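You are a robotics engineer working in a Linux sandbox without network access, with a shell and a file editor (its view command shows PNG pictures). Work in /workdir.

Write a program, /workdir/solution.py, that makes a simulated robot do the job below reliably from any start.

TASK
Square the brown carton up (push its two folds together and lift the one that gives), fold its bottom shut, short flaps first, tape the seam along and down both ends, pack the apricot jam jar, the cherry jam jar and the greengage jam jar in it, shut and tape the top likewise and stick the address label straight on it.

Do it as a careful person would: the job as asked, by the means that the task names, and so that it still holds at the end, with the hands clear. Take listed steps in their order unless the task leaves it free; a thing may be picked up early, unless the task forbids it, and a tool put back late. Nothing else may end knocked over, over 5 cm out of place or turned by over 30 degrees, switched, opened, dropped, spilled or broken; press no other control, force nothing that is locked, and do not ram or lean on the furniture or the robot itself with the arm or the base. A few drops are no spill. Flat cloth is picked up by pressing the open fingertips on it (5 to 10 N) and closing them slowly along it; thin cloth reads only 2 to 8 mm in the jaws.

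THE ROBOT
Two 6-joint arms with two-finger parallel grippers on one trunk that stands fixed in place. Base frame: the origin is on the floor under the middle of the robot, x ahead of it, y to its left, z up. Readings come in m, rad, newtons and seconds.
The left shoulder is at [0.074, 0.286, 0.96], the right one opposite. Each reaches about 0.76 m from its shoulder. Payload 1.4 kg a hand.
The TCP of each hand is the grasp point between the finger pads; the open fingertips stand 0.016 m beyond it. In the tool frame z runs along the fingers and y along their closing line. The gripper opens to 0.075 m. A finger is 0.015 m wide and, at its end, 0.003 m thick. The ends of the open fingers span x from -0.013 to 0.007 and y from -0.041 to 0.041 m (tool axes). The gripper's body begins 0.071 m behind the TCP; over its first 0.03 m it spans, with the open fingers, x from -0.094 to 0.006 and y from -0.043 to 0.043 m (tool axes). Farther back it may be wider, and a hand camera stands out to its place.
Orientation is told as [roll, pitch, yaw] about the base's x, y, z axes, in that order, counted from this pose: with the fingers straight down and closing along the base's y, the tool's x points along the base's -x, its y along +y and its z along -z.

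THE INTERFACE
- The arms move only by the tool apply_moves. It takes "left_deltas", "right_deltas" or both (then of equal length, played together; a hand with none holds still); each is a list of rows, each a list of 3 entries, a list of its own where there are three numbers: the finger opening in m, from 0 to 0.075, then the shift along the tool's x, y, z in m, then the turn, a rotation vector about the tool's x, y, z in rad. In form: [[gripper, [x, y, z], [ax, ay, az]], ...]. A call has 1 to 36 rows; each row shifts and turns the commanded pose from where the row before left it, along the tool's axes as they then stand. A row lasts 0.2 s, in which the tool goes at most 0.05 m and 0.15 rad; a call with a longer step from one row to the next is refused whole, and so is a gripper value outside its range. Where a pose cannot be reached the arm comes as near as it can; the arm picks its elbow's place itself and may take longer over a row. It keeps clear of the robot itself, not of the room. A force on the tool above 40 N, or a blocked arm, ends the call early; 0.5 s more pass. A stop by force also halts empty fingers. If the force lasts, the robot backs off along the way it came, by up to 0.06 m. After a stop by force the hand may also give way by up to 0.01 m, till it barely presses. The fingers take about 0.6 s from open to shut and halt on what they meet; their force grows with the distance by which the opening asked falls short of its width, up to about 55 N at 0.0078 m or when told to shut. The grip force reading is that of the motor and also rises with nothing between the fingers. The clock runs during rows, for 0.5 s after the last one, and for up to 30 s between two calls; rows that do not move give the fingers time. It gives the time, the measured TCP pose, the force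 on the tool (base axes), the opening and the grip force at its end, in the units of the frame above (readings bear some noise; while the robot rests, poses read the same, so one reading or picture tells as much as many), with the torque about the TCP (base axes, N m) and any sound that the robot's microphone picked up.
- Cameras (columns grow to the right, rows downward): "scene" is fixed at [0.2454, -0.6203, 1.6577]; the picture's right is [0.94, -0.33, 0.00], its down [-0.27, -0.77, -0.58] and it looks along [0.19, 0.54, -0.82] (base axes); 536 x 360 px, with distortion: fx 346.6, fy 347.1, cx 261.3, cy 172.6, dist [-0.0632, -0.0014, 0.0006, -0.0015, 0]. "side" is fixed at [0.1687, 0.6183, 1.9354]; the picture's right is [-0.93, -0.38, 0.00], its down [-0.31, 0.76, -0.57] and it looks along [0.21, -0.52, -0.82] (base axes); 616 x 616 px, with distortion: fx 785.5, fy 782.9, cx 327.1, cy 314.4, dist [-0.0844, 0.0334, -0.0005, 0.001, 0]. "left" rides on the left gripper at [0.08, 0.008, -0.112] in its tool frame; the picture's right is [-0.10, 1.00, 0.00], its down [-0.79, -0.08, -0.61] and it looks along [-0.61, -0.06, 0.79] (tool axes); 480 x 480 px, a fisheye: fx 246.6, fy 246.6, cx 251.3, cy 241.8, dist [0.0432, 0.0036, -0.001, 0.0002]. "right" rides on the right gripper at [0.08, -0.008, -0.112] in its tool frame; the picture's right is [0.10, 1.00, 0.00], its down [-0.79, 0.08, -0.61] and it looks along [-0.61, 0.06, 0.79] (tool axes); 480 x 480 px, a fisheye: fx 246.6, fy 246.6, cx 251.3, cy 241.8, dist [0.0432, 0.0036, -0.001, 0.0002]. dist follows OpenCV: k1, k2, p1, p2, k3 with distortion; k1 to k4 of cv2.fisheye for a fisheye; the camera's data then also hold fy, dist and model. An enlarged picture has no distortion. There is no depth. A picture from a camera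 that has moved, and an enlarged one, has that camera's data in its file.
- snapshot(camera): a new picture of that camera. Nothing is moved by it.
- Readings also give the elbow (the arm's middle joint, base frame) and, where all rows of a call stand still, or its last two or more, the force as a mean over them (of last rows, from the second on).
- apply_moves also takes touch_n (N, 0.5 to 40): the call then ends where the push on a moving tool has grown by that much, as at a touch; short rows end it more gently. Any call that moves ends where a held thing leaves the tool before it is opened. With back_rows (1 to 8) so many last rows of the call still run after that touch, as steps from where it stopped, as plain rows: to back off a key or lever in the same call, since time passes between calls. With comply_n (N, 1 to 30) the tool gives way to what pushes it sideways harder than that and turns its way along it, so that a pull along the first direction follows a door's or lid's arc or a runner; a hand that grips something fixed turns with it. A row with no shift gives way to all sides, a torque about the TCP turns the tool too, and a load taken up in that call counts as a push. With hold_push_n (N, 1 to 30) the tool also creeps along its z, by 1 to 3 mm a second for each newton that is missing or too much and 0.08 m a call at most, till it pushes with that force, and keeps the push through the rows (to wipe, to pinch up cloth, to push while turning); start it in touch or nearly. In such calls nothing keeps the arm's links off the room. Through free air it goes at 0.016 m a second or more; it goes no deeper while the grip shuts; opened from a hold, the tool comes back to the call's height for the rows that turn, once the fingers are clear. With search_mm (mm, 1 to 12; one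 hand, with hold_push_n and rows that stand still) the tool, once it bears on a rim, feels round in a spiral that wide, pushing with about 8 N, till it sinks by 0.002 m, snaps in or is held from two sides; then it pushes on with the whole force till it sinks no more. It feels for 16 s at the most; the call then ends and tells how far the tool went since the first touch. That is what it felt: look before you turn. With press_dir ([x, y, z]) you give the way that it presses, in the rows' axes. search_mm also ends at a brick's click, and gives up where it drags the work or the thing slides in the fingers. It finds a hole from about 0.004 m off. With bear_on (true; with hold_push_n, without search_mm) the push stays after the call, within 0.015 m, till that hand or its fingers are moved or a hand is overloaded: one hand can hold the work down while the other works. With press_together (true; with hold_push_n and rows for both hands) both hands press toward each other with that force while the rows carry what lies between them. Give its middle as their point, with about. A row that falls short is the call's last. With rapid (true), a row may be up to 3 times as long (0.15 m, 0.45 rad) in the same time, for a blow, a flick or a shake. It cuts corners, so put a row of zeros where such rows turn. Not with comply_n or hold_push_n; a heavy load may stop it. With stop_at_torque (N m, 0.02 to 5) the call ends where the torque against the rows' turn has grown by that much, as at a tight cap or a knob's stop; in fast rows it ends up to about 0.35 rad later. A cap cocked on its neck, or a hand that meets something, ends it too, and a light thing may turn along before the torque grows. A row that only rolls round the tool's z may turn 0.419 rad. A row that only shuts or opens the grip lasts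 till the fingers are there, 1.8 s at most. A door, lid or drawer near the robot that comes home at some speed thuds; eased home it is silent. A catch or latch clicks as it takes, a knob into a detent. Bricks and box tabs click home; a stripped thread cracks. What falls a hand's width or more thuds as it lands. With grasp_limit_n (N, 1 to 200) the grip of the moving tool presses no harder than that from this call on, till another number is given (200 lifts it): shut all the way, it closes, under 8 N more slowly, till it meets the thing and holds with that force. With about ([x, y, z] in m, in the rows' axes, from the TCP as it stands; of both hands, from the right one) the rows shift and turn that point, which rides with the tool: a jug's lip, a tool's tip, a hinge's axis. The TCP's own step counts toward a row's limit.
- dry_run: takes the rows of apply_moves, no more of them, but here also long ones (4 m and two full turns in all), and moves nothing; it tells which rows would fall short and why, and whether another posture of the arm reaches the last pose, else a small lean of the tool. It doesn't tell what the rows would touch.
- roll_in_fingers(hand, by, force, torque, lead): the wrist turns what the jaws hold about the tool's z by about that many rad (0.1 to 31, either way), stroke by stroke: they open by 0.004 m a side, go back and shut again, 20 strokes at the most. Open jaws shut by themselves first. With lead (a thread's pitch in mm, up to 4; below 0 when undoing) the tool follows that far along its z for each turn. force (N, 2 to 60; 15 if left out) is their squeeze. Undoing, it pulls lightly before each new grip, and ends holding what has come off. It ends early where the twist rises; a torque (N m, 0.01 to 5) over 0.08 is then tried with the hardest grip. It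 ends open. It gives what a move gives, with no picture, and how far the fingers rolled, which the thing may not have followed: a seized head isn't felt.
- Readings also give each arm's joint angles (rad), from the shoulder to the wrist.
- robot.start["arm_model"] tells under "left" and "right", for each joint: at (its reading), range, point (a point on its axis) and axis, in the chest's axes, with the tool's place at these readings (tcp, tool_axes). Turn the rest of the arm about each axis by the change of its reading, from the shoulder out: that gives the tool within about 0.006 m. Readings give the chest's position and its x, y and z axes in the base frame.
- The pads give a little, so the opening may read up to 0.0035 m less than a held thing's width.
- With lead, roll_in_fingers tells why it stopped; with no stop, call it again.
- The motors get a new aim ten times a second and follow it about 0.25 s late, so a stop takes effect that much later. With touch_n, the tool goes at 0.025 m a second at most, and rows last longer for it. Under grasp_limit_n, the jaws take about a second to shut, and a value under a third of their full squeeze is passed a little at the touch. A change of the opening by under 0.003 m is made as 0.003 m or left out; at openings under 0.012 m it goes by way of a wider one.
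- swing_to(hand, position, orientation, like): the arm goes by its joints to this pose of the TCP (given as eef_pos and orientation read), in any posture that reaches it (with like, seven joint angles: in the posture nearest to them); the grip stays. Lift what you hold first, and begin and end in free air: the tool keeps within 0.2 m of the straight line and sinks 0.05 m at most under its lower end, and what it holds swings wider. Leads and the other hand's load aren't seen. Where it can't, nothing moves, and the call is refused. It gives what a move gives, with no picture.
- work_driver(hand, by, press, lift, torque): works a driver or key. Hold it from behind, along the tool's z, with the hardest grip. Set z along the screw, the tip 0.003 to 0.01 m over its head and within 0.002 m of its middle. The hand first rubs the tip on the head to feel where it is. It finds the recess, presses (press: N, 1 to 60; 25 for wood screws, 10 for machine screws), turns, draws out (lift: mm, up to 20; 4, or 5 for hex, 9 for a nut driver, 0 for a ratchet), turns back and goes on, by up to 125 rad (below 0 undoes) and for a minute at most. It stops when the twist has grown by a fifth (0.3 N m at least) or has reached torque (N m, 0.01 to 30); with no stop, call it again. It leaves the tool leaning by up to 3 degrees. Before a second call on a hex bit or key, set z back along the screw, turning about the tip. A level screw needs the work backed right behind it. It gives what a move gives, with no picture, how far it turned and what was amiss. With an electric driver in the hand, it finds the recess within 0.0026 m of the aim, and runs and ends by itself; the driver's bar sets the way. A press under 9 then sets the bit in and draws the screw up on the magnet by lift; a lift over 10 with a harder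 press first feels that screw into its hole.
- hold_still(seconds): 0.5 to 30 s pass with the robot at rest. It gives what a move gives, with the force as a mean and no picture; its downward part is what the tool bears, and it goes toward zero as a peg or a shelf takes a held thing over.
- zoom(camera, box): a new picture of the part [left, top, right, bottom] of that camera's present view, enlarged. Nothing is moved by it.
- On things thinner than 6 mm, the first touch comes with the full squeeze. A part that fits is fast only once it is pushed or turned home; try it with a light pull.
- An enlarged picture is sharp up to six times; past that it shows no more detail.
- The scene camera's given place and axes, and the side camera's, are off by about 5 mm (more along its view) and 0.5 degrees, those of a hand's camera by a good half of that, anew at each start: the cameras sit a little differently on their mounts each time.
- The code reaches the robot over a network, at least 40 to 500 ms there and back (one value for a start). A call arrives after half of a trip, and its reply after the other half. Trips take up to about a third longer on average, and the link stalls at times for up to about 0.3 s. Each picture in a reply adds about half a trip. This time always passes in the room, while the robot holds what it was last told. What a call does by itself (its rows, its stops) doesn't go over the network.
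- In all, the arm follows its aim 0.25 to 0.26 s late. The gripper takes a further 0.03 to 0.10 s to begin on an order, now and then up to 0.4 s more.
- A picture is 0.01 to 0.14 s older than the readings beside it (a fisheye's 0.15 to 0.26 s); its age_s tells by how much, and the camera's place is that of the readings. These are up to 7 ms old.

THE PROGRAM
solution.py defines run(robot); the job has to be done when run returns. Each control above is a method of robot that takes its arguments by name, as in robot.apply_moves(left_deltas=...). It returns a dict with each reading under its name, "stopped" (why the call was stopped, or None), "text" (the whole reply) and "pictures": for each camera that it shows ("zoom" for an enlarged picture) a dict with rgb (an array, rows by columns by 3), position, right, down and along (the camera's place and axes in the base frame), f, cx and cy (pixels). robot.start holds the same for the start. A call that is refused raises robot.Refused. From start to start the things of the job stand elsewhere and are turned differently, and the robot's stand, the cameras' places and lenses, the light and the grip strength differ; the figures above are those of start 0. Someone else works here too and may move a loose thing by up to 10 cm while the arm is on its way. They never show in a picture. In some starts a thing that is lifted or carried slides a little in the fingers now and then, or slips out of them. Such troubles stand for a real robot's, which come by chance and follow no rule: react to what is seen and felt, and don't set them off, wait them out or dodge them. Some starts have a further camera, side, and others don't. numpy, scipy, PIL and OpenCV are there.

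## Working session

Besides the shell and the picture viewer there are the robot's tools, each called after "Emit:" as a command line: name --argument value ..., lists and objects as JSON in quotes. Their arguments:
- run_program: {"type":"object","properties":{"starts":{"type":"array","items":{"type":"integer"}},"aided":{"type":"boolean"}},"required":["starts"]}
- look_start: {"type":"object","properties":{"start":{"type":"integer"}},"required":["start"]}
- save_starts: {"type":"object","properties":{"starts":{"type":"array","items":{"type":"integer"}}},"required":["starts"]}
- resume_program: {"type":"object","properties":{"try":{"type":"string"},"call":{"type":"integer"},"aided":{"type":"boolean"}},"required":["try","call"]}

Start 0 reads:
clock: 0.0
left_eef_pos: [0.267, 0.0648, 0.9935]
left_orientation: [0.002, -0.014, -0.016]
left_contact_force: [0.2, -0.5, -0.3]
left_ft_torque: [0.0, -0.03, 0.0]
left_grip_width: 0.0751
left_finger_force: 0.0
left_joint angles: [0.759, 0.272, 0.0, 1.461, 1.4, 1.581, 0.742]
left_elbow: [0.1261, 0.2371, 1.214]
right_eef_pos: [0.2165, -0.5023, 0.9602]
right_orientation: [-0.005, 0.005, -0.014]
right_contact_force: [-0.3, 1.2, 0.5]
right_ft_torque: [0.02, 0.01, 0.0]
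right_grip_width: 0.0751
right_finger_force: 0.1
right_joint angles: [-0.787, 0.054, 0.0, 1.85, 1.237, 1.578, -0.773]
right_elbow: [0.0839, -0.3241, 1.224]
chest position: [-0.0001, 0.0, 0.96]
chest axes: [[1.0, 0.0, 0.0], [0.0, 1.0, 0.0], [0.0, 0.0, 1.0]]
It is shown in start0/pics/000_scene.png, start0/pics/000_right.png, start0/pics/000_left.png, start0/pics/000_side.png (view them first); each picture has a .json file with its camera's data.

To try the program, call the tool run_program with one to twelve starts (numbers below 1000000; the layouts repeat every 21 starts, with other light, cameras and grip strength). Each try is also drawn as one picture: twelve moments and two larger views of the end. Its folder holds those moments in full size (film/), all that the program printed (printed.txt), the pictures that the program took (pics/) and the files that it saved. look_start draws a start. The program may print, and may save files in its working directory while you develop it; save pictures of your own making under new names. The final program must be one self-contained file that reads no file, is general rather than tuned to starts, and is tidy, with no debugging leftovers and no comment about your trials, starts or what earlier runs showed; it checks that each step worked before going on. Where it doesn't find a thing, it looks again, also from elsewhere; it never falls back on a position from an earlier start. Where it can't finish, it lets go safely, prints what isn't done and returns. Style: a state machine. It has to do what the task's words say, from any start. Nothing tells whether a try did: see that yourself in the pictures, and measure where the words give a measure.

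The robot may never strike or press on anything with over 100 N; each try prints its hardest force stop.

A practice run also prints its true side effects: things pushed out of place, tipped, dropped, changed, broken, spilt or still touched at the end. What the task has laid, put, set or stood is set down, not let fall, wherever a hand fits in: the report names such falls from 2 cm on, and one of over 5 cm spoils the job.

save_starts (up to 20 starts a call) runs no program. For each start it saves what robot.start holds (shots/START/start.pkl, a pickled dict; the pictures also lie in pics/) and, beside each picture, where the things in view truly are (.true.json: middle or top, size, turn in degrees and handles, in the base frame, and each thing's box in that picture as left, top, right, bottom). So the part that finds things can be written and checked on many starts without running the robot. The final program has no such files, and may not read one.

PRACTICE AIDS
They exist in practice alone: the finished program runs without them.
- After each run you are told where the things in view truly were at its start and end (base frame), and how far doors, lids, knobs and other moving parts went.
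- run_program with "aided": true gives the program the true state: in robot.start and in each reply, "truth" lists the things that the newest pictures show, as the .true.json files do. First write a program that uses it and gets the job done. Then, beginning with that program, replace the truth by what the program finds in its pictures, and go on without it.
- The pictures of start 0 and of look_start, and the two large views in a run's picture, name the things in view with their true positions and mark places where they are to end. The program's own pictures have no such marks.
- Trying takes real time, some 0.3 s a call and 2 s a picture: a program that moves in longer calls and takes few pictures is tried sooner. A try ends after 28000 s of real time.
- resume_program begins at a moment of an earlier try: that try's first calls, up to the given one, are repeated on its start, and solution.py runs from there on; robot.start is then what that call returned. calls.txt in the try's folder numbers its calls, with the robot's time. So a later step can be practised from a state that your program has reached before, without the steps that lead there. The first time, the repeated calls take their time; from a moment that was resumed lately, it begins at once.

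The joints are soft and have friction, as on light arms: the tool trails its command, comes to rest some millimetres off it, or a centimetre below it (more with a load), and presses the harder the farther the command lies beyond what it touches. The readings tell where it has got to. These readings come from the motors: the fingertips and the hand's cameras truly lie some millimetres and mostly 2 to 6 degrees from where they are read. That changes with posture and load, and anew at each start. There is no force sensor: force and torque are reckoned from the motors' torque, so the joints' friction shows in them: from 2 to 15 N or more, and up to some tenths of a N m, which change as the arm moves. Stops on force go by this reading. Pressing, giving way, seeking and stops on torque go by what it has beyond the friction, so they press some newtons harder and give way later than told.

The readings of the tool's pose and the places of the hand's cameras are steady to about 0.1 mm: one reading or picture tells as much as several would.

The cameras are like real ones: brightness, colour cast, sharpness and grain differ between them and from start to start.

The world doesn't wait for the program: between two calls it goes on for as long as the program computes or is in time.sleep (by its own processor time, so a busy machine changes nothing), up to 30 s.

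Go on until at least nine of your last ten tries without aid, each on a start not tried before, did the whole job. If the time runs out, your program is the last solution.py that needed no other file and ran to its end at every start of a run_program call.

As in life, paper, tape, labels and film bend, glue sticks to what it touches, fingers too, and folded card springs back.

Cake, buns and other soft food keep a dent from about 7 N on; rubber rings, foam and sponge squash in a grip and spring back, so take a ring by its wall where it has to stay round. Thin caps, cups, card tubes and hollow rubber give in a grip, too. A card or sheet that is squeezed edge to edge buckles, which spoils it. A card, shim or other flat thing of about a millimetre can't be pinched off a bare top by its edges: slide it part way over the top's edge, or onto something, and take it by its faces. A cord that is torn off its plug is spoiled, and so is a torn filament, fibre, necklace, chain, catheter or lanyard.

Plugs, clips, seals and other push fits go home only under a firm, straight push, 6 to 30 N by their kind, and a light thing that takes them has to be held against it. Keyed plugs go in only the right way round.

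```bash
cd /workdir; ls -laR . | head -60; nproc; free -g; python3 -c "import sys, numpy, scipy, cv2, PIL; print(sys.version, numpy.__version__, scipy.__version__, cv2.__version__, PIL.__version__)"; for f in start0/pics/*.json; do echo $f; cat $f; echo; done
```

```text
.:
total 16
drwxr-xr-x  4 agent agent 4096 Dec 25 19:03 .
drwxr-xr-x 22 root  root  4096 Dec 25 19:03 ..
drwxr-xr-x  2 agent agent 4096 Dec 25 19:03 pics
drwxr-xr-x  3 agent agent 4096 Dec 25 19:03 start0

./pics:
total 8
drwxr-xr-x 2 agent agent 4096 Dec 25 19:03 .
drwxr-xr-x 4 agent agent 4096 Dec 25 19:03 ..

./start0:
total 12
drwxr-xr-x 3 agent agent 4096 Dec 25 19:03 .
drwxr-xr-x 4 agent agent 4096 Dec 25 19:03 ..
drwxr-xr-x 2 agent agent 4096 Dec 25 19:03 pics

./start0/pics:
total 1540
drwxr-xr-x 2 agent agent   4096 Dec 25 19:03 .
drwxr-xr-x 3 agent agent   4096 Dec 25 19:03 ..
-rw-r--r-- 1 agent agent    272 Jan  1  1970 000_left.json
-rw-r--r-- 1 agent agent 300213 Jan  1  1970 000_left.png
-rw-r--r-- 1 agent agent    273 Jan  1  1970 000_right.json
-rw-r--r-- 1 agent agent 352960 Jan  1  1970 000_right.png
-rw-r--r-- 1 agent agent    279 Jan  1  1970 000_scene.json
-rw-r--r-- 1 agent agent 341380 Jan  1  1970 000_scene.png
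-rw-r--r-- 1 agent agent    276 Jan  1  1970 000_side.json
-rw-r--r-- 1 agent agent 547848 Jan  1  1970 000_side.png
2
               total        used        free      shared  buff/cache   available
Mem:               3           0           3           0           0           3
Swap:              0           0           0
3.13.15 (main, Aug  5 2026, 12:25:43) [GCC 15.3.0] 2.3.5 1.16.1 4.12.0 12.3.0
start0/pics/000_left.json
{"position": [0.1863, 0.074, 1.1035], "right": [0.1146, 0.9934, 0.004], "down": [0.7772, -0.0922, 0.6224], "along": [0.6187, -0.0682, -0.7827], "f": 246.6, "cx": 251.3, "cy": 241.8, "fy": 246.6, "dist": [0.0432, 0.0036, -0.001, 0.0002], "model": "fisheye", "age_s": 0.167}
start0/pics/000_right.json
{"position": [0.1367, -0.508, 1.0722], "right": [-0.0817, 0.9967, -0.0035], "down": [0.7915, 0.067, 0.6076], "along": [0.6057, 0.0468, -0.7942], "f": 246.6, "cx": 251.3, "cy": 241.8, "fy": 246.6, "dist": [0.0432, 0.0036, -0.001, 0.0002], "model": "fisheye", "age_s": 0.233}
start0/pics/000_scene.json
{"position": [0.2454, -0.6203, 1.6577], "right": [0.9437, -0.3308, 0.0], "down": [-0.2705, -0.7715, -0.5758], "along": [0.1905, 0.5434, -0.8176], "f": 346.6, "cx": 261.3, "cy": 172.6, "fy": 347.1, "dist": [-0.0632, -0.0014, 0.0006, -0.0015, 0], "model": "radial", "age_s": 0.027}
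start0/pics/000_side.json
{"position": [0.1687, 0.6183, 1.9354], "right": [-0.9262, -0.3769, 0.0], "down": [-0.3106, 0.7632, -0.5666], "along": [0.2136, -0.5248, -0.824], "f": 785.5, "cx": 327.1, "cy": 314.4, "fy": 782.9, "dist": [-0.0844, 0.0334, -0.0005, 0.001, 0], "model": "radial", "age_s": 0.041}
```

View /workdir/start0/pics/000_scene.png

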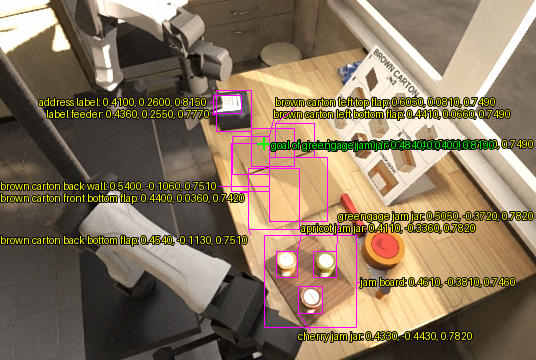

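View /workdir/start0/pics/000_side.png

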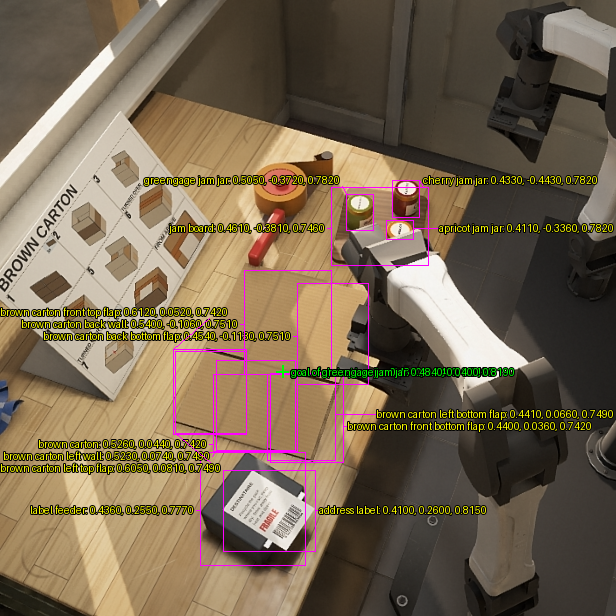

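View /workdir/start0/pics/000_left.png

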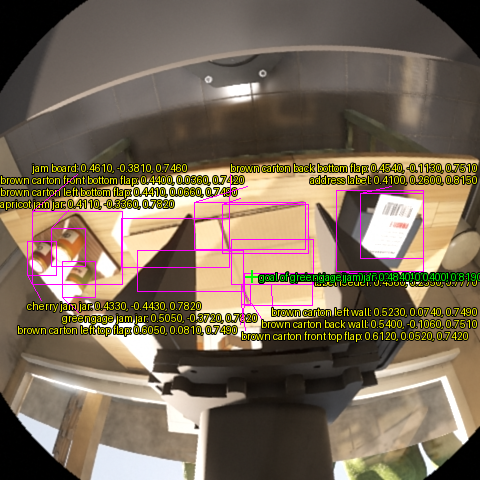

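View /workdir/start0/pics/000_right.png

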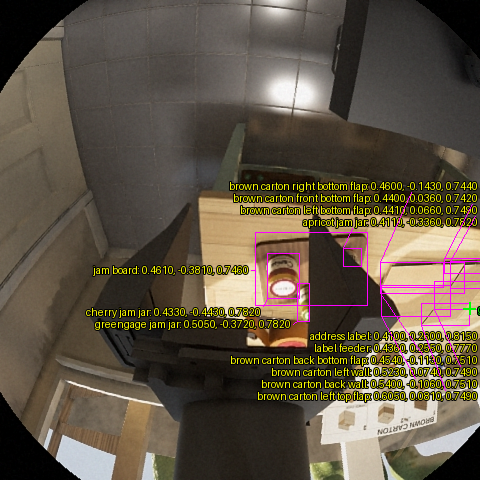

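Emit:
save_starts --starts '[0,1,2,3,4,5,6,7,8,9,10,11,12,13,14,15,16,17,18,19]'

```text
shots/0: start.pkl, pics/000_scene.true.json, pics/000_right.true.json, pics/000_left.true.json, pics/000_side.true.json
shots/1: start.pkl, pics/000_scene.true.json, pics/000_right.true.json, pics/000_left.true.json, pics/000_side.true.json
shots/2: start.pkl, pics/000_scene.true.json, pics/000_right.true.json, pics/000_left.true.json, pics/000_side.true.json
shots/3: start.pkl, pics/000_scene.true.json, pics/000_right.true.json, pics/000_left.true.json, pics/000_side.true.json
shots/4: start.pkl, pics/000_scene.true.json, pics/000_right.true.json, pics/000_left.true.json, pics/000_side.true.json
shots/5: start.pkl, pics/000_scene.true.json, pics/000_right.true.json, pics/000_left.true.json, pics/000_side.true.json
shots/6: start.pkl, pics/000_scene.true.json, pics/000_right.true.json, pics/000_left.true.json, pics/000_side.true.json
shots/7: start.pkl, pics/000_scene.true.json, pics/000_right.true.json, pics/000_left.true.json, pics/000_side.true.json
shots/8: start.pkl, pics/000_scene.true.json, pics/000_right.true.json, pics/000_left.true.json, pics/000_side.true.json
shots/9: start.pkl, pics/000_scene.true.json, pics/000_right.true.json, pics/000_left.true.json, pics/000_side.true.json
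shots/10: start.pkl, pics/000_scene.true.json, pics/000_right.true.json, pics/000_left.true.json, pics/000_side.true.json
shots/11: start.pkl, pics/000_scene.true.json, pics/000_right.true.json, pics/000_left.true.json, pics/000_side.true.json
shots/12: start.pkl, pics/000_scene.true.json, pics/000_right.true.json, pics/000_left.true.json, pics/000_side.true.json
shots/13: start.pkl, pics/000_scene.true.json, pics/000_right.true.json, pics/000_left.true.json, pics/000_side.true.json
shots/14: start.pkl, pics/000_scene.true.json, pics/000_right.true.json, pics/000_left.true.json, pics/000_side.true.json
shots/15: start.pkl, pics/000_scene.true.json, pics/000_right.true.json, pics/000_left.true.json, pics/000_side.true.json
shots/16: start.pkl, pics/000_scene.true.json, pics/000_right.true.json, pics/000_left.true.json, pics/000_side.true.json
shots/17: start.pkl, pics/000_scene.true.json, pics/000_right.true.json, pics/000_left.true.json, pics/000_side.true.json
shots/18: start.pkl, pics/000_scene.true.json, pics/000_right.true.json, pics/000_left.true.json, pics/000_side.true.json
shots/19: start.pkl, pics/000_scene.true.json, pics/000_right.true.json, pics/000_left.true.json, pics/000_side.true.json
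```

```bash
cd /workdir; ls shots/0 shots/0/pics; python3 - <<'E'
import pickle, json
d=pickle.load(open('shots/0/start.pkl','rb'))
for k,v in d.items():
    if k=='pictures':
        for c,p in v.items(): print(c,{a:(b.shape if hasattr(b,'shape') else b) for a,b in p.items()})
    else: print(k,':',v)
E
cat shots/0/pics/000_scene.true.json
```

```text
shots/0:
pics
start.pkl

shots/0/pics:
000_left.json
000_left.png
000_left.true.json
000_right.json
000_right.png
000_right.true.json
000_scene.json
000_scene.png
000_scene.true.json
000_side.json
000_side.png
000_side.true.json
stopped : None
text : clock: 0.0
left_eef_pos: [0.267, 0.0648, 0.9935]
left_orientation: [0.002, -0.014, -0.016]
left_contact_force: [0.2, -0.5, -0.3]
left_ft_torque: [0.0, -0.03, 0.0]
left_grip_width: 0.0751
left_finger_force: 0.0
left_joint angles: [0.759, 0.272, 0.0, 1.461, 1.4, 1.581, 0.742]
left_elbow: [0.1261, 0.2371, 1.214]
right_eef_pos: [0.2165, -0.5023, 0.9602]
right_orientation: [-0.005, 0.005, -0.014]
right_contact_force: [-0.3, 1.2, 0.5]
right_ft_torque: [0.02, 0.01, 0.0]
right_grip_width: 0.0751
right_finger_force: 0.1
right_joint angles: [-0.787, 0.054, 0.0, 1.85, 1.237, 1.578, -0.773]
right_elbow: [0.0839, -0.3241, 1.224]
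chest position: [-0.0001, 0.0, 0.96]
chest axes: [[1.0, 0.0, 0.0], [0.0, 1.0, 0.0], [0.0, 0.0, 1.0]]
clock : 0.0
left_eef_pos : [0.267, 0.0648, 0.9935]
left_orientation : [0.002, -0.014, -0.016]
left_contact_force : [0.2, -0.5, -0.3]
left_ft_torque : [0.0, -0.03, 0.0]
left_grip_width : 0.0751
left_finger_force : 0.0
left_joint angles : [0.759, 0.272, 0.0, 1.461, 1.4, 1.581, 0.742]
left_elbow : [0.1261, 0.2371, 1.214]
right_eef_pos : [0.2165, -0.5023, 0.9602]
right_orientation : [-0.005, 0.005, -0.014]
right_contact_force : [-0.3, 1.2, 0.5]
right_ft_torque : [0.02, 0.01, 0.0]
right_grip_width : 0.0751
right_finger_force : 0.1
right_joint angles : [-0.787, 0.054, 0.0, 1.85, 1.237, 1.578, -0.773]
right_elbow : [0.0839, -0.3241, 1.224]
chest position : [-0.0001, 0.0, 0.96]
chest axes : [[1.0, 0.0, 0.0], [0.0, 1.0, 0.0], [0.0, 0.0, 1.0]]
scene {'position': (3,), 'right': (3,), 'down': (3,), 'along': (3,), 'f': 346.6, 'cx': 261.3, 'cy': 172.6, 'fy': 347.1, 'dist': (5,), 'model': 'radial', 'age_s': 0.027, 'rgb': (360, 536, 3)}
right {'position': (3,), 'right': (3,), 'down': (3,), 'along': (3,), 'f': 246.6, 'cx': 251.3, 'cy': 241.8, 'fy': 246.6, 'dist': (4,), 'model': 'fisheye', 'age_s': 0.233, 'rgb': (480, 480, 3)}
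left {'position': (3,), 'right': (3,), 'down': (3,), 'along': (3,), 'f': 246.6, 'cx': 251.3, 'cy': 241.8, 'fy': 246.6, 'dist': (4,), 'model': 'fisheye', 'age_s': 0.167, 'rgb': (480, 480, 3)}
side {'position': (3,), 'right': (3,), 'down': (3,), 'along': (3,), 'f': 785.5, 'cx': 327.1, 'cy': 314.4, 'fy': 782.9, 'dist': (5,), 'model': 'radial', 'age_s': 0.041, 'rgb': (616, 616, 3)}
arm_model : {'left': {'at': [0.75904, 0.27157, 0.0, 1.46067, 1.40045, 1.58092, 0.74246], 'range': [[-2.58309, 3.01942], [-1.53589, 2.05949], [0.0, 0.0], [0.03491, 3.05433], [-1.53589, 1.53589], [0.03491, 3.10669], [-2.05949, 2.05949]], 'point': [[0.06, 0.3, -0.0409], [0.0745, 0.2862, 0.0], [0.0745, 0.2862, 0.0], [0.1259, 0.2375, 0.2543], [0.3083, 0.0644, 0.2742], [0.3374, 0.0368, 0.2005], [0.3093, 0.064, 0.1649]], 'axis': [[0.0, 0.0, -1.0], [0.6883, 0.7255, 0.0], [0.0, 0.0, 0.0], [0.6883, 0.7255, 0.0], [0.6883, 0.7255, 0.0], [0.7254, -0.6882, 0.0089], [-0.0134, -0.0013, 0.9999]], 'slides': [False, False, False, False, False, False, False], 'tcp': [0.267, 0.0649, 0.0333], 'tool_axes': [[-0.9998, 0.0165, -0.0134], [0.0165, 0.9999, 0.0015], [0.0134, 0.0013, -0.9999]]}, 'right': {'at': [-0.78732, 0.05358, 0.0, 1.85005, 1.23814, 1.57813, -0.77248], 'range': [[-2.58309, 3.01942], [-1.53589, 2.05949], [0.0, 0.0], [0.03491, 3.05433], [-1.53589, 1.53589], [0.03491, 3.10669], [-2.05949, 2.05949]], 'point': [[0.06, -0.3, -0.0409], [0.0741, -0.3142, 0.0], [0.0741, -0.3142, 0.0], [0.0841, -0.3242, 0.2636], [0.2614, -0.5021, 0.2403], [0.2892, -0.5301, 0.1663], [0.2612, -0.5023, 0.131]], 'axis': [[0.0, 0.0, 1.0], [0.7084, 0.7058, 0.0], [0.0, 0.0, 0.0], [0.7084, 0.7058, 0.0], [0.7084, 0.7058, 0.0], [-0.7058, 0.7084, 0.0001], [-0.0053, -0.0051, -1.0]], 'slides': [False, False, False, False, False, False, False], 'tcp':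 [0.2165, -0.5023, 0.0002], 'tool_axes': [[-0.9999, 0.0148, 0.0052], [0.0148, 0.9999, -0.0052], [-0.0053, -0.0051, -1.0]]}}
{"time_s": 0.0, "things": [{"name": "brown carton", "centre": [0.526, 0.044, 0.742], "size": [0.21, 0.096, 0.004], "yaw": -85.0, "tilt": 0, "foot_top_z": [0.74, 0.744]}, {"name": "apricot jam jar", "centre": [0.411, -0.336, 0.782], "size": [0.052, 0.052, 0.06], "yaw": -78.0, "tilt": 0, "foot_top_z": [0.752, 0.812], "box": [276, 251, 297, 277]}, {"name": "brown carton inside", "top": [0.484, 0.04, 0.819], "size": [0.198, 0.138], "yaw": -85.0}, {"name": "cherry jam jar", "centre": [0.433, -0.443, 0.782], "size": [0.052, 0.052, 0.06], "yaw": -78.0, "tilt": 0, "foot_top_z": [0.752, 0.812], "box": [298, 286, 322, 313]}, {"name": "greengage jam jar", "centre": [0.505, -0.372, 0.782], "size": [0.052, 0.052, 0.06], "yaw": -78.0, "tilt": 0, "foot_top_z": [0.752, 0.812], "box": [313, 251, 336, 277]}, {"name": "address label", "centre": [0.41, 0.26, 0.815], "size": [0.076, 0.114, 0.0], "yaw": -100.0, "tilt": 0, "foot_top_z": [0.814, 0.816], "box": [213, 95, 241, 113]}, {"name": "brown carton left bottom flap", "centre": [0.441, 0.066, 0.749], "handles": [[0.414, 0.04, 0.749]], "moves": "turns", "axis": [0.09, -1.0, 0.03], "pivot": [0.479, 0.07, 0.749], "now": 0.0, "shut_open": [90.0, 0.0], "box": [232, 136, 269, 174]}, {"name": "brown carton front bottom flap", "centre": [0.44, 0.036, 0.742], "handles": [[0.407, 0.067, 0.742]], "moves": "turns", "axis": [-0.09, 1.0, 0.0], "pivot": [0.478, 0.039, 0.742], "now": 0.0, "shut_open": [90.0, 0.0], "box": [231, 143, 269, 191]}, {"name": "label feeder", "centre": [0.436, 0.255, 0.777], "size": [0.12, 0.118, 0.075], "yaw": -100.0, "tilt": 0, "foot_top_z": [0.74, 0.815], "box": [216, 90, 251, 131]}, {"name": "jam board",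 "centre": [0.461, -0.381, 0.746], "size": [0.2, 0.17, 0.012], "yaw": -78.0, "tilt": 0, "foot_top_z": [0.74, 0.752], "box": [264, 235, 356, 327]}, {"name": "brown carton back bottom flap", "centre": [0.454, -0.113, 0.751], "handles": [[0.427, -0.15, 0.751]], "moves": "turns", "axis": [0.09, -1.0, 0.0], "pivot": [0.492, -0.11, 0.751], "now": 0.0, "shut_open": [90.0, 0.0], "box": [248, 168, 299, 229]}, {"name": "brown carton left wall", "centre": [0.523, 0.074, 0.749], "moves": "turns", "axis": [-1.0, -0.09, 0.0], "pivot": [0.53, -0.001, 0.749], "now": 2.0, "shut_open": [90.0, 0.0], "box": [251, 128, 294, 166]}, {"name": "brown carton right bottom flap", "centre": [0.46, -0.143, 0.744], "handles": [[0.429, -0.122, 0.743]], "moves": "turns", "axis": [-0.09, 1.0, -0.03], "pivot": [0.498, -0.14, 0.744], "now": -0.0, "shut_open": [90.0, 0.0]}, {"name": "brown carton back wall", "centre": [0.54, -0.106, 0.751], "moves": "turns", "axis": [-1.0, -0.09, 0.0], "pivot": [0.549, -0.21, 0.748], "now": 178.0, "shut_open": [90.0, 0.0], "box": [269, 157, 327, 221]}, {"name": "brown carton left top flap", "centre": [0.605, 0.081, 0.749], "handles": [[0.635, 0.084, 0.749]], "moves": "turns", "axis": [-0.09, 1.0, -0.03], "pivot": [0.567, 0.078, 0.749], "now": 0.0, "shut_open": [90.0, 0.0], "box": [275, 123, 314, 157]}, {"name": "brown carton front top flap", "centre": [0.612, 0.052, 0.742], "handles": [[0.642, 0.054, 0.742]], "moves": "turns", "axis": [0.09, -1.0, 0.0], "pivot": [0.574, 0.048, 0.742], "now": 0.0, "shut_open": [90.0, 0.0]}]}
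```

```bash
cd /workdir; python3 - <<'E'
import json,glob
def things(s):
    T={}
    for f in sorted(glob.glob(f'shots/{s}/pics/*.true.json')):
        for t in json.load(open(f))['things']:
            t.pop('box',None); T[t['name']]=t
    return T
for k,t in things(0).items(): print(t)
print()
for s in range(20):
    T=things(s)
    print(s, [(k[:14],t['centre'],t.get('yaw')) for k,t in T.items() if k in('brown carton','label feeder','jam board') or 'tape' in k], T['brown carton']['size'], T['brown carton inside']['size'], T['apricot jam jar']['size'])
E
```

```text
{'name': 'brown carton', 'centre': [0.526, 0.044, 0.742], 'size': [0.21, 0.096, 0.004], 'yaw': -85.0, 'tilt': 0, 'foot_top_z': [0.74, 0.744]}
{'name': 'apricot jam jar', 'centre': [0.411, -0.336, 0.782], 'size': [0.052, 0.052, 0.06], 'yaw': -78.0, 'tilt': 0, 'foot_top_z': [0.752, 0.812]}
{'name': 'brown carton inside', 'top': [0.484, 0.04, 0.819], 'size': [0.198, 0.138], 'yaw': -85.0}
{'name': 'cherry jam jar', 'centre': [0.433, -0.443, 0.782], 'size': [0.052, 0.052, 0.06], 'yaw': -78.0, 'tilt': 0, 'foot_top_z': [0.752, 0.812]}
{'name': 'greengage jam jar', 'centre': [0.505, -0.372, 0.782], 'size': [0.052, 0.052, 0.06], 'yaw': -78.0, 'tilt': 0, 'foot_top_z': [0.752, 0.812]}
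{'name': 'address label', 'centre': [0.41, 0.26, 0.815], 'size': [0.076, 0.114, 0.0], 'yaw': -100.0, 'tilt': 0, 'foot_top_z': [0.814, 0.816]}
{'name': 'brown carton left bottom flap', 'centre': [0.441, 0.066, 0.749], 'handles': [[0.414, 0.04, 0.749]], 'moves': 'turns', 'axis': [0.09, -1.0, 0.03], 'pivot': [0.479, 0.07, 0.749], 'now': 0.0, 'shut_open': [90.0, 0.0]}
{'name': 'brown carton front bottom flap', 'centre': [0.44, 0.036, 0.742], 'handles': [[0.407, 0.067, 0.742]], 'moves': 'turns', 'axis': [-0.09, 1.0, 0.0], 'pivot': [0.478, 0.039, 0.742], 'now': 0.0, 'shut_open': [90.0, 0.0]}
{'name': 'label feeder', 'centre': [0.436, 0.255, 0.777], 'size': [0.12, 0.118, 0.075], 'yaw': -100.0, 'tilt': 0, 'foot_top_z': [0.74, 0.815]}
{'name': 'jam board', 'centre': [0.461, -0.381, 0.746], 'size': [0.2, 0.17, 0.012], 'yaw': -78.0, 'tilt': 0, 'foot_top_z': [0.74, 0.752]}
{'name': 'brown carton back bottom flap', 'centre': [0.454, -0.113, 0.751], 'handles': [[0.427, -0.15, 0.751]], 'moves': 'turns', 'axis': [0.09, -1.0, 0.0], 'pivot': [0.492, -0.11, 0.751], 'now': 0.0, 'shut_open': [90.0, 0.0]}
{'name': 'brown carton left wall', 'centre': [0.523, 0.074, 0.749], 'moves': 'turns', 'axis': [-1.0, -0.09, 0.0], 'pivot': [0.53, -0.001, 0.749], 'now': 2.0, 'shut_open': [90.0, 0.0]}
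{'name': 'brown carton right bottom flap', 'centre': [0.46, -0.143, 0.744], 'handles': [[0.429, -0.122, 0.743]], 'moves': 'turns', 'axis': [-0.09, 1.0, -0.03], 'pivot': [0.498, -0.14, 0.744], 'now': -0.0, 'shut_open': [90.0, 0.0]}
{'name': 'brown carton back wall', 'centre': [0.54, -0.106, 0.751], 'moves': 'turns', 'axis': [-1.0, -0.09, 0.0], 'pivot': [0.549, -0.21, 0.748], 'now': 178.0, 'shut_open': [90.0, 0.0]}
{'name': 'brown carton left top flap', 'centre': [0.605, 0.081, 0.749], 'handles': [[0.635, 0.084, 0.749]], 'moves': 'turns', 'axis': [-0.09, 1.0, -0.03], 'pivot': [0.567, 0.078, 0.749], 'now': 0.0, 'shut_open': [90.0, 0.0]}
{'name': 'brown carton front top flap', 'centre': [0.612, 0.052, 0.742], 'handles': [[0.642, 0.054, 0.742]], 'moves': 'turns', 'axis': [0.09, -1.0, 0.0], 'pivot': [0.574, 0.048, 0.742], 'now': 0.0, 'shut_open': [90.0, 0.0]}

0 [('brown carton', [0.526, 0.044, 0.742], -85.0), ('label feeder', [0.436, 0.255, 0.777], -100.0), ('jam board', [0.461, -0.381, 0.746], -78.0)] [0.21, 0.096, 0.004] [0.198, 0.138] [0.052, 0.052, 0.06]
1 [('brown carton', [0.502, 0.131, 0.742], -94.0), ('jam board', [0.443, -0.257, 0.746], 177.0), ('label feeder', [0.435, 0.342, 0.777], -121.0)] [0.21, 0.096, 0.004] [0.198, 0.138] [0.052, 0.052, 0.06]
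2 [('brown carton', [0.51, 0.142, 0.742], -65.0), ('label feeder', [0.452, 0.374, 0.777], -92.0), ('jam board', [0.488, -0.277, 0.746], -88.0)] [0.21, 0.096, 0.004] [0.198, 0.138] [0.052, 0.052, 0.06]
3 [('brown carton', [0.45, 0.075, 0.742], -90.0), ('jam board', [0.387, -0.351, 0.746], -89.0), ('label feeder', [0.372, 0.285, 0.777], -113.0)] [0.21, 0.096, 0.004] [0.198, 0.138] [0.052, 0.052, 0.06]
4 [('brown carton', [0.5, 0.125, 0.742], -90.0), ('jam board', [0.467, -0.287, 0.746], -80.0), ('label feeder', [0.45, 0.35, 0.777], -90.0)] [0.21, 0.096, 0.004] [0.198, 0.138] [0.052, 0.052, 0.06]Traceback (most recent call last):
  File "<stdin>", line 12, in <module>
KeyError: 'brown carton'
```

View /workdir/shots/0/pics/000_side.png

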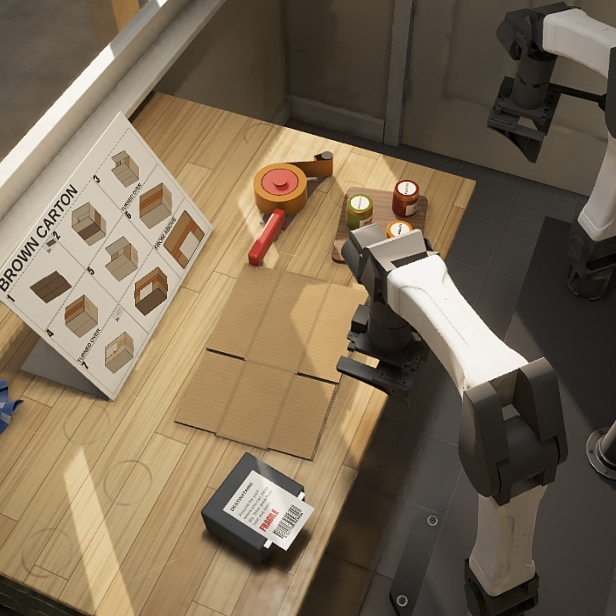

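```bash
cd /workdir; python3 - <<'E'
import json,glob
def things(s):
    T={}
    for f in sorted(glob.glob(f'shots/{s}/pics/*.true.json')):
        for t in json.load(open(f))['things']:
            t.pop('box',None); T[t['name']]=t
    return T
names=set()
for s in range(20):
    T=things(s); names|=set(T)
    print(s, [(k[:14],t['centre'],t.get('yaw')) for k,t in T.items() if k in('brown carton','label feeder','jam board') or 'tape' in k], T.get('brown carton inside',{}).get('size'))
print(names)
import cv2, numpy as np
ims=[cv2.imread(f'shots/{s}/pics/000_scene.png') for s in range(20)]
print([i.shape for i in ims])
ims=[cv2.resize(i,(400,269)) for i in ims]
cv2.imwrite('/tmp/m.png',np.vstack([np.hstack(ims[i*4:i*4+4]) for i in range(5)]))
E
```

```text
0 [('brown carton', [0.526, 0.044, 0.742], -85.0), ('label feeder', [0.436, 0.255, 0.777], -100.0), ('jam board', [0.461, -0.381, 0.746], -78.0)] [0.198, 0.138]
1 [('brown carton', [0.502, 0.131, 0.742], -94.0), ('jam board', [0.443, -0.257, 0.746], 177.0), ('label feeder', [0.435, 0.342, 0.777], -121.0)] [0.198, 0.138]
2 [('brown carton', [0.51, 0.142, 0.742], -65.0), ('label feeder', [0.452, 0.374, 0.777], -92.0), ('jam board', [0.488, -0.277, 0.746], -88.0)] [0.198, 0.138]
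3 [('brown carton', [0.45, 0.075, 0.742], -90.0), ('jam board', [0.387, -0.351, 0.746], -89.0), ('label feeder', [0.372, 0.285, 0.777], -113.0)] [0.198, 0.138]
4 [('brown carton', [0.5, 0.125, 0.742], -90.0), ('jam board', [0.467, -0.287, 0.746], -80.0), ('label feeder', [0.45, 0.35, 0.777], -90.0)] [0.198, 0.138]
5 [('label feeder', [0.402, 0.396, 0.777], -95.0), ('jam board', [0.464, -0.262, 0.746], -136.0)] [0.198, 0.138]
6 [('brown carton', [0.536, 0.085, 0.742], -91.0), ('label feeder', [0.431, 0.272, 0.777], -93.0), ('jam board', [0.438, -0.347, 0.746], -87.0)] [0.198, 0.138]
7 [('brown carton', [0.407, 0.108, 0.742], -77.0), ('jam board', [0.395, -0.353, 0.746], -87.0)] [0.198, 0.138]
8 [('brown carton', [0.455, 0.186, 0.742], -99.0), ('jam board', [0.365, -0.279, 0.746], 95.0)] [0.198, 0.138]
9 [('brown carton', [0.491, 0.081, 0.742], -99.0), ('label feeder', [0.464, 0.296, 0.777], -93.0), ('jam board', [0.463, -0.37, 0.746], 40.0)] [0.198, 0.138]
10 [('label feeder', [0.492, 0.355, 0.777], -121.0), ('jam board', [0.501, -0.303, 0.746], -80.0)] [0.198, 0.138]
11 [('brown carton', [0.415, 0.065, 0.742], -86.0), ('label feeder', [0.399, 0.278, 0.777], -97.0), ('jam board', [0.396, -0.354, 0.746], -112.0)] [0.198, 0.138]
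12 [('label feeder', [0.411, 0.29, 0.777], -104.0), ('jam board', [0.464, -0.356, 0.746], 51.0)] [0.198, 0.138]
13 [('label feeder', [0.426, 0.257, 0.777], -105.0), ('jam board', [0.458, -0.416, 0.746], -172.0), ('red tape gun', [0.67, -0.345, 0.769], -90.0)] [0.198, 0.138]
14 [('brown carton', [0.437, 0.052, 0.742], -88.0), ('jam board', [0.401, -0.411, 0.746], -79.0), ('label feeder', [0.41, 0.276, 0.777], -76.0), ('red tape gun', [0.62, -0.345, 0.769], -90.0)] [0.198, 0.138]
15 [('brown carton', [0.494, 0.157, 0.742], -94.0), ('label feeder', [0.351, 0.375, 0.777], -91.0), ('jam board', [0.388, -0.301, 0.746], -87.0), ('red tape gun', [0.62, -0.244, 0.769], -90.0)] [0.198, 0.138]
16 [('brown carton', [0.461, 0.055, 0.742], -97.0), ('label feeder', [0.445, 0.291, 0.777], -73.0), ('jam board', [0.438, -0.376, 0.746], 99.0)] [0.198, 0.138]
17 [('brown carton', [0.485, 0.154, 0.742], -79.0), ('jam board', [0.424, -0.309, 0.746], -92.0), ('label feeder', [0.409, 0.399, 0.777], -88.0)] [0.198, 0.138]
18 [('jam board', [0.444, -0.38, 0.746], -91.0), ('label feeder', [0.421, 0.255, 0.777], -66.0)] [0.198, 0.138]
19 [('brown carton', [0.491, 0.055, 0.742], -90.0), ('label feeder', [0.363, 0.245, 0.777], -97.0), ('jam board', [0.382, -0.427, 0.746], -94.0)] [0.198, 0.138]
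{'apricot jam jar', 'brown carton front top flap', 'address label', 'brown carton back wall', 'brown carton inside', 'brown carton right top flap', 'brown carton left bottom flap', 'brown carton back top flap', 'jam board', 'label feeder', 'brown carton front bottom flap', 'brown carton right bottom flap', 'red tape gun', 'cherry jam jar', 'brown carton', 'brown carton left top flap', 'greengage jam jar', 'brown carton right wall', 'brown carton back bottom flap', 'brown carton left wall'}
[(360, 536, 3), (360, 536, 3), (360, 536, 3), (360, 536, 3), (360, 536, 3), (360, 536, 3), (360, 536, 3), (360, 536, 3), (360, 536, 3), (360, 536, 3), (360, 536, 3), (360, 536, 3), (360, 536, 3), (360, 536, 3), (360, 536, 3), (360, 536, 3), (360, 536, 3), (360, 536, 3), (360, 536, 3), (360, 536, 3)]
```

View /tmp/m.png

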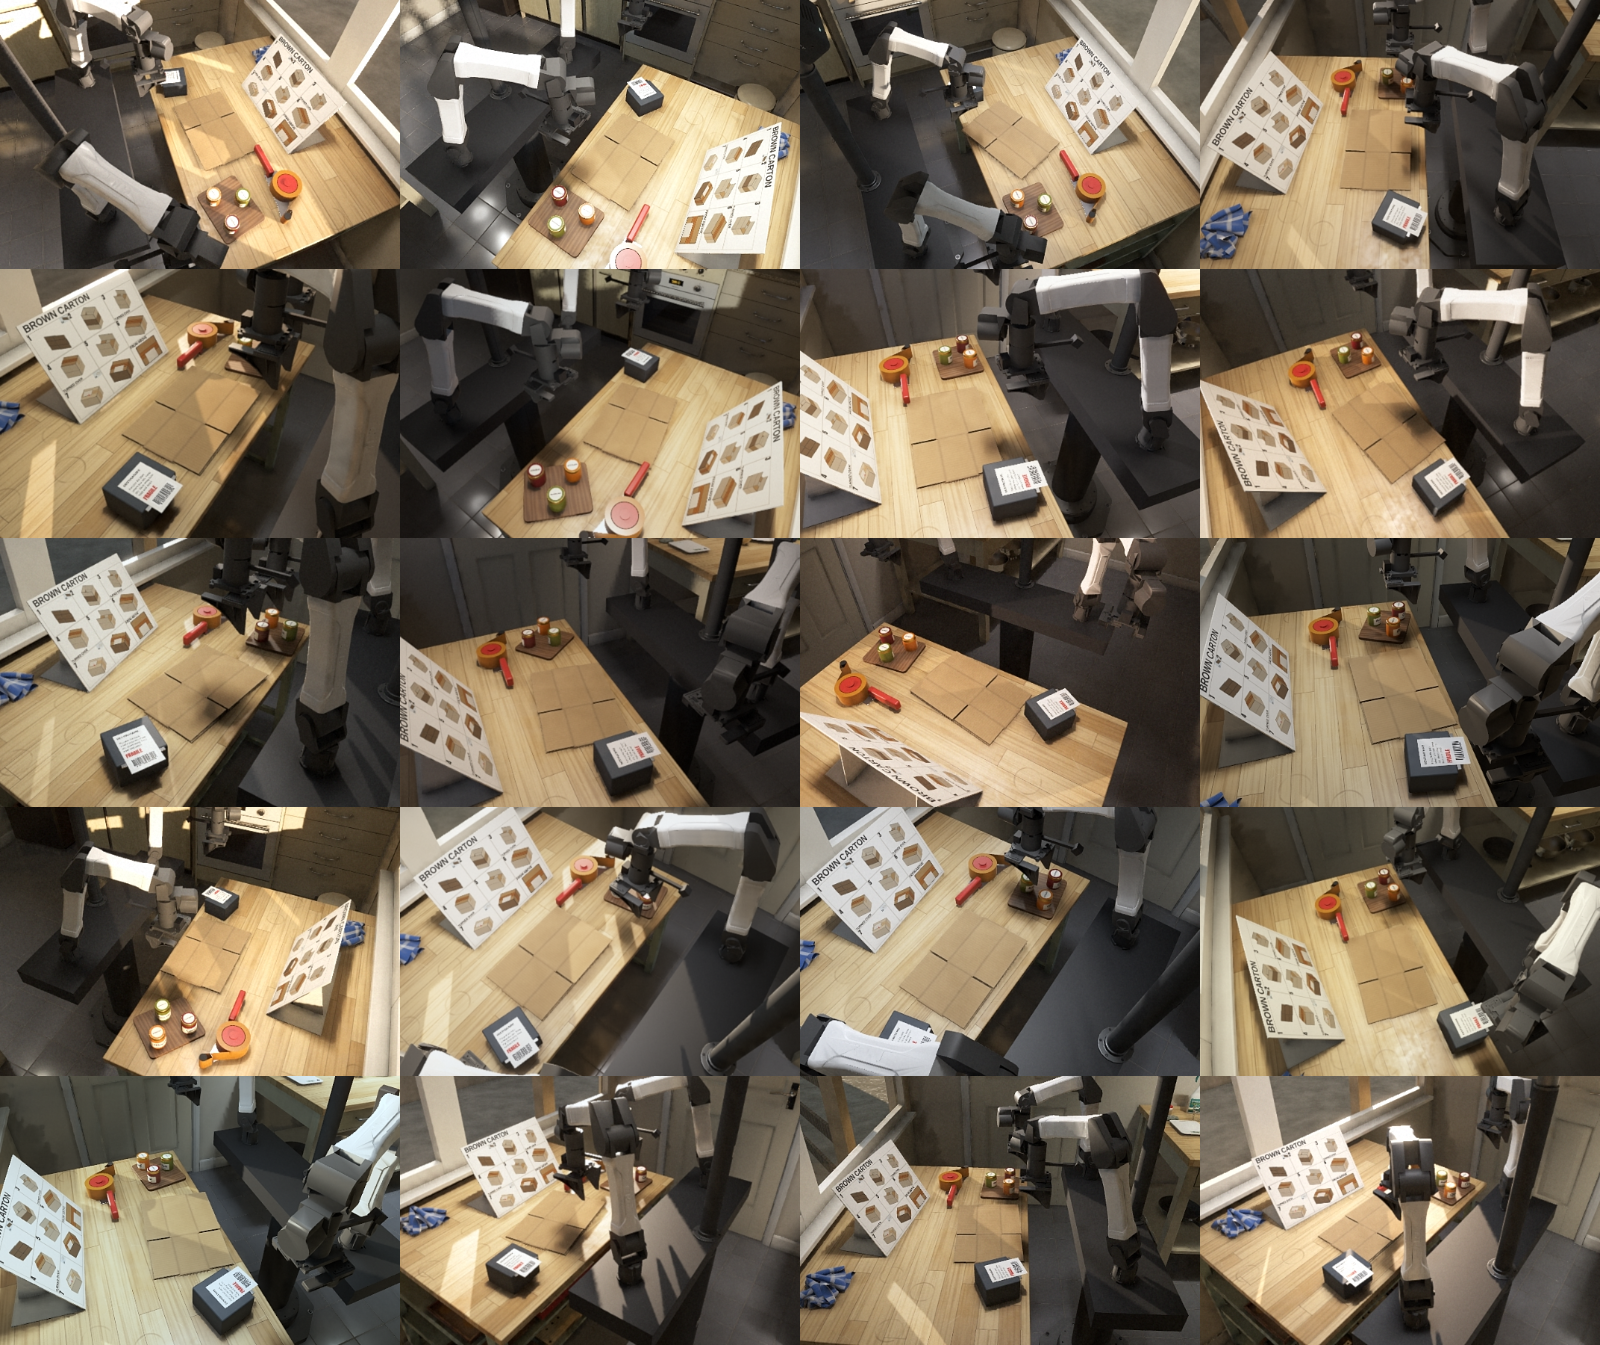

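```bash
cd /workdir; cat > solution.py <<'E'
from PIL import Image
def run(robot):
    for n,(cam,box) in enumerate([('side',[0,110,230,410]),('side',[235,135,355,275]),('side',[190,440,330,580]),('scene',[310,40,460,220]),('scene',[330,180,430,310]),('side',[165,255,385,475])]):
        r=robot.zoom(camera=cam,box=box)
        p=r['pictures']['zoom']
        print(r['text'], p['rgb'].shape, {k:v for k,v in p.items() if k!='rgb'})
        Image.fromarray(p['rgb']).save(f'z{n}.png')
    print([a for a in dir(robot) if not a.startswith('__')])
E
```

```text
(no output)
```

Emit:
run_program --starts '[0]' --aided true

```text
start 0: the program ran to its end; ended at 2 s after 6 calls; force stops 0; side effects: none; picture: runs/002_start0/film.png
truly, at the start (base frame, m): brown carton middle [0.526, 0.044, 0.742], turned -85.0 degrees; apricot jam jar middle [0.411, -0.336, 0.782], turned -78.0 degrees; brown carton inside top [0.484, 0.04, 0.819], turned -85.0 degrees; cherry jam jar middle [0.433, -0.443, 0.782], turned -78.0 degrees; greengage jam jar middle [0.505, -0.372, 0.782], turned -78.0 degrees; address label middle [0.41, 0.26, 0.815], turned -100.0 degrees; brown carton left bottom flap middle [0.441, 0.066, 0.749], turned to 0.0 degrees (shut 90.0, open 0.0); brown carton front bottom flap middle [0.44, 0.036, 0.742], turned to 0.0 degrees (shut 90.0, open 0.0); label feeder middle [0.436, 0.255, 0.777], turned -100.0 degrees; jam board middle [0.461, -0.381, 0.746], turned -78.0 degrees; brown carton back bottom flap middle [0.454, -0.113, 0.751], turned to 0.0 degrees (shut 90.0, open 0.0); brown carton left wall middle [0.523, 0.074, 0.749], turned to 2.0 degrees (shut 90.0, open 0.0); brown carton right bottom flap middle [0.46, -0.143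, 0.744], turned to -0.0 degrees (shut 90.0, open 0.0); brown carton back wall middle [0.54, -0.106, 0.751], turned to 178.0 degrees (shut 90.0, open 0.0); brown carton left top flap middle [0.605, 0.081, 0.749], turned to 0.0 degrees (shut 90.0, open 0.0); brown carton front top flap middle [0.612, 0.052, 0.742], turned to 0.0 degrees (shut 90.0, open 0.0)
truly, at the end (base frame, m): brown carton middle [0.526, 0.044, 0.742], turned -85.0 degrees; apricot jam jar middle [0.411, -0.336, 0.782], turned -78.0 degrees; brown carton inside top [0.484, 0.04, 0.819], turned -85.0 degrees; cherry jam jar middle [0.433, -0.443, 0.782], turned -78.0 degrees; greengage jam jar middle [0.505, -0.372, 0.782], turned -78.0 degrees; address label middle [0.41, 0.26, 0.815], turned -100.0 degrees; brown carton left bottom flap middle [0.441, 0.066, 0.749], turned to 0.0 degrees (shut 90.0, open 0.0); brown carton front bottom flap middle [0.44, 0.036, 0.742], turned to 0.0 degrees (shut 90.0, open 0.0); label feeder middle [0.436, 0.255, 0.777], turned -100.0 degrees; jam board middle [0.461, -0.381, 0.746], turned -78.0 degrees; brown carton back bottom flap middle [0.454, -0.113, 0.751], turned to 0.0 degrees (shut 90.0, open 0.0); brown carton left wall middle [0.523, 0.074, 0.749], turned to 2.0 degrees (shut 90.0, open 0.0); brown carton right bottom flap middle [0.46, -0.143, 0.744], turned to -0.0 degrees (shut 90.0, open 0.0); brown carton back wall middle [0.54, -0.106, 0.751], turned to 178.0 degrees (shut 90.0, open 0.0); brown carton left top flap middle [0.605, 0.081, 0.749], turned to 0.0 degrees (shut 90.0, open 0.0); brown carton front top flap middle [0.612, 0.052, 0.742], turned to 0.0 degrees (shut 90.0, open 0.0)
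truly, parts that move: brown carton left bottom flap turns from 90 (shut) to 0 (open) degrees: 0 at the start, 0 to 0 on the way, 0 at the end; brown carton front bottom flap turns from 90 (shut) to 0 (open) degrees: 0 at the start, 0 to 0 on the way, 0 at the end; brown carton back bottom flap turns from 90 (shut) to 0 (open) degrees: 0 at the start, 0 to 0 on the way, 0 at the end; brown carton left wall turns from 90 (shut) to 0 (open) degrees: 2 at the start, 2 to 2 on the way, 2 at the end; brown carton right bottom flap turns from 90 (shut) to 0 (open) degrees: -0 at the start, -0 to -0 on the way, -0 at the end; brown carton back wall turns from 90 (shut) to 0 (open) degrees: 178 at the start, 178 to 178 on the way, 178 at the end; brown carton left top flap turns from 90 (shut) to 0 (open) degrees: 0 at the start, 0 to 0 on the way, 0 at the end; brown carton front top flap turns from 90 (shut) to 0 (open) degrees: 0 at the start, 0 to 0 on the way, 0 at the end
2.01 times; it has an f, cx and cy of its own (616, 616, 3) {'position': array([0.1687, 0.6183, 1.9354]), 'right': array([-0.9262, -0.3769,  0.    ]), 'down': array([-0.3106,  0.7632, -0.5666]), 'along': array([ 0.2136, -0.5248, -0.824 ]), 'f': 1577.7, 'cx': 677.5, 'cy': 419.9, 'age_s': 0.028}
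4.36 times; it has an f, cx and cy of its own (616, 616, 3) {'position': array([0.1687, 0.6183, 1.9354]), 'right': array([-0.9262, -0.3769,  0.    ]), 'down': array([-0.3106,  0.7632, -0.5666]), 'along': array([ 0.2136, -0.5248, -0.824 ]), 'f': 3420.9, 'cx': 448.9, 'cy': 788.1, 'age_s': 0.037}
4.29 times; it has an f, cx and cy of its own (616, 616, 3) {'position': array([0.1687, 0.6183, 1.9354]), 'right': array([-0.9262, -0.3769,  0.    ]), 'down': array([-0.3106,  0.7632, -0.5666]), 'along': array([ 0.2136, -0.5248, -0.824 ]), 'f': 3368.6, 'cx': 599.7, 'cy': -541.9, 'age_s': 0.033}
1.92 times; it has an f, cx and cy of its own (357, 536, 3) {'position': array([ 0.2454, -0.6203,  1.6577]), 'right': array([ 0.9437, -0.3308,  0.    ]), 'down': array([-0.2705, -0.7715, -0.5758]), 'along': array([ 0.1905,  0.5434, -0.8176]), 'f': 666.7, 'cx': 22.7, 'cy': 264.0, 'age_s': 0.038}
2.67 times; it has an f, cx and cy of its own (357, 536, 3) {'position': array([ 0.2454, -0.6203,  1.6577]), 'right': array([ 0.9437, -0.3308,  0.    ]), 'down': array([-0.2705, -0.7715, -0.5758]), 'along': array([ 0.1905,  0.5434, -0.8176]), 'f': 926.6, 'cx': -56.5, 'cy': -19.8, 'age_s': 0.024}
2.77 times; it has an f, cx and cy of its own (616, 616, 3) {'position': array([0.1687, 0.6183, 1.9354]), 'right': array([-0.9262, -0.3769,  0.    ]), 'down': array([-0.3106,  0.7632, -0.5666]), 'along': array([ 0.2136, -0.5248, -0.824 ]), 'f': 2176.9, 'cx': 453.9, 'cy': 165.7, 'age_s': 0.035}
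['Refused', '_answer', '_n', 'start']
```

```bash
cd /workdir; ls -R runs/002_start0 | head -40; cat runs/002_start0/calls.txt; python3 - <<'E'
import cv2,numpy as np
a=[cv2.imread(f'runs/002_start0/z{i}.png') for i in (0,1,2,5)]
cv2.imwrite('/tmp/m.png',np.vstack([np.hstack(a[:2]),np.hstack(a[2:])]))
E
```

```text
runs/002_start0:
calls.txt
film
film.png
pics
printed.txt
solution.py
z0.png
z1.png
z2.png
z3.png
z4.png
z5.png

runs/002_start0/film:
00_0s.png
01_0s.png
02_0s.png
03_0s.png
04_0s.png
05_0s.png
06_2s.png
07_2s.png
08_2s.png
09_2s.png
10_2s.png
11_2s.png

runs/002_start0/pics:
000_left.json
000_left.png
000_right.json
000_right.png
000_scene.json
000_scene.png
000_side.json
000_side.png
001_zoom.json
001_zoom.png
002_zoom.json
1 0.1 s zoom
2 0.5 s zoom
3 1.0 s zoom
4 1.4 s zoom
5 1.7 s zoom
6 2.0 s zoom
```

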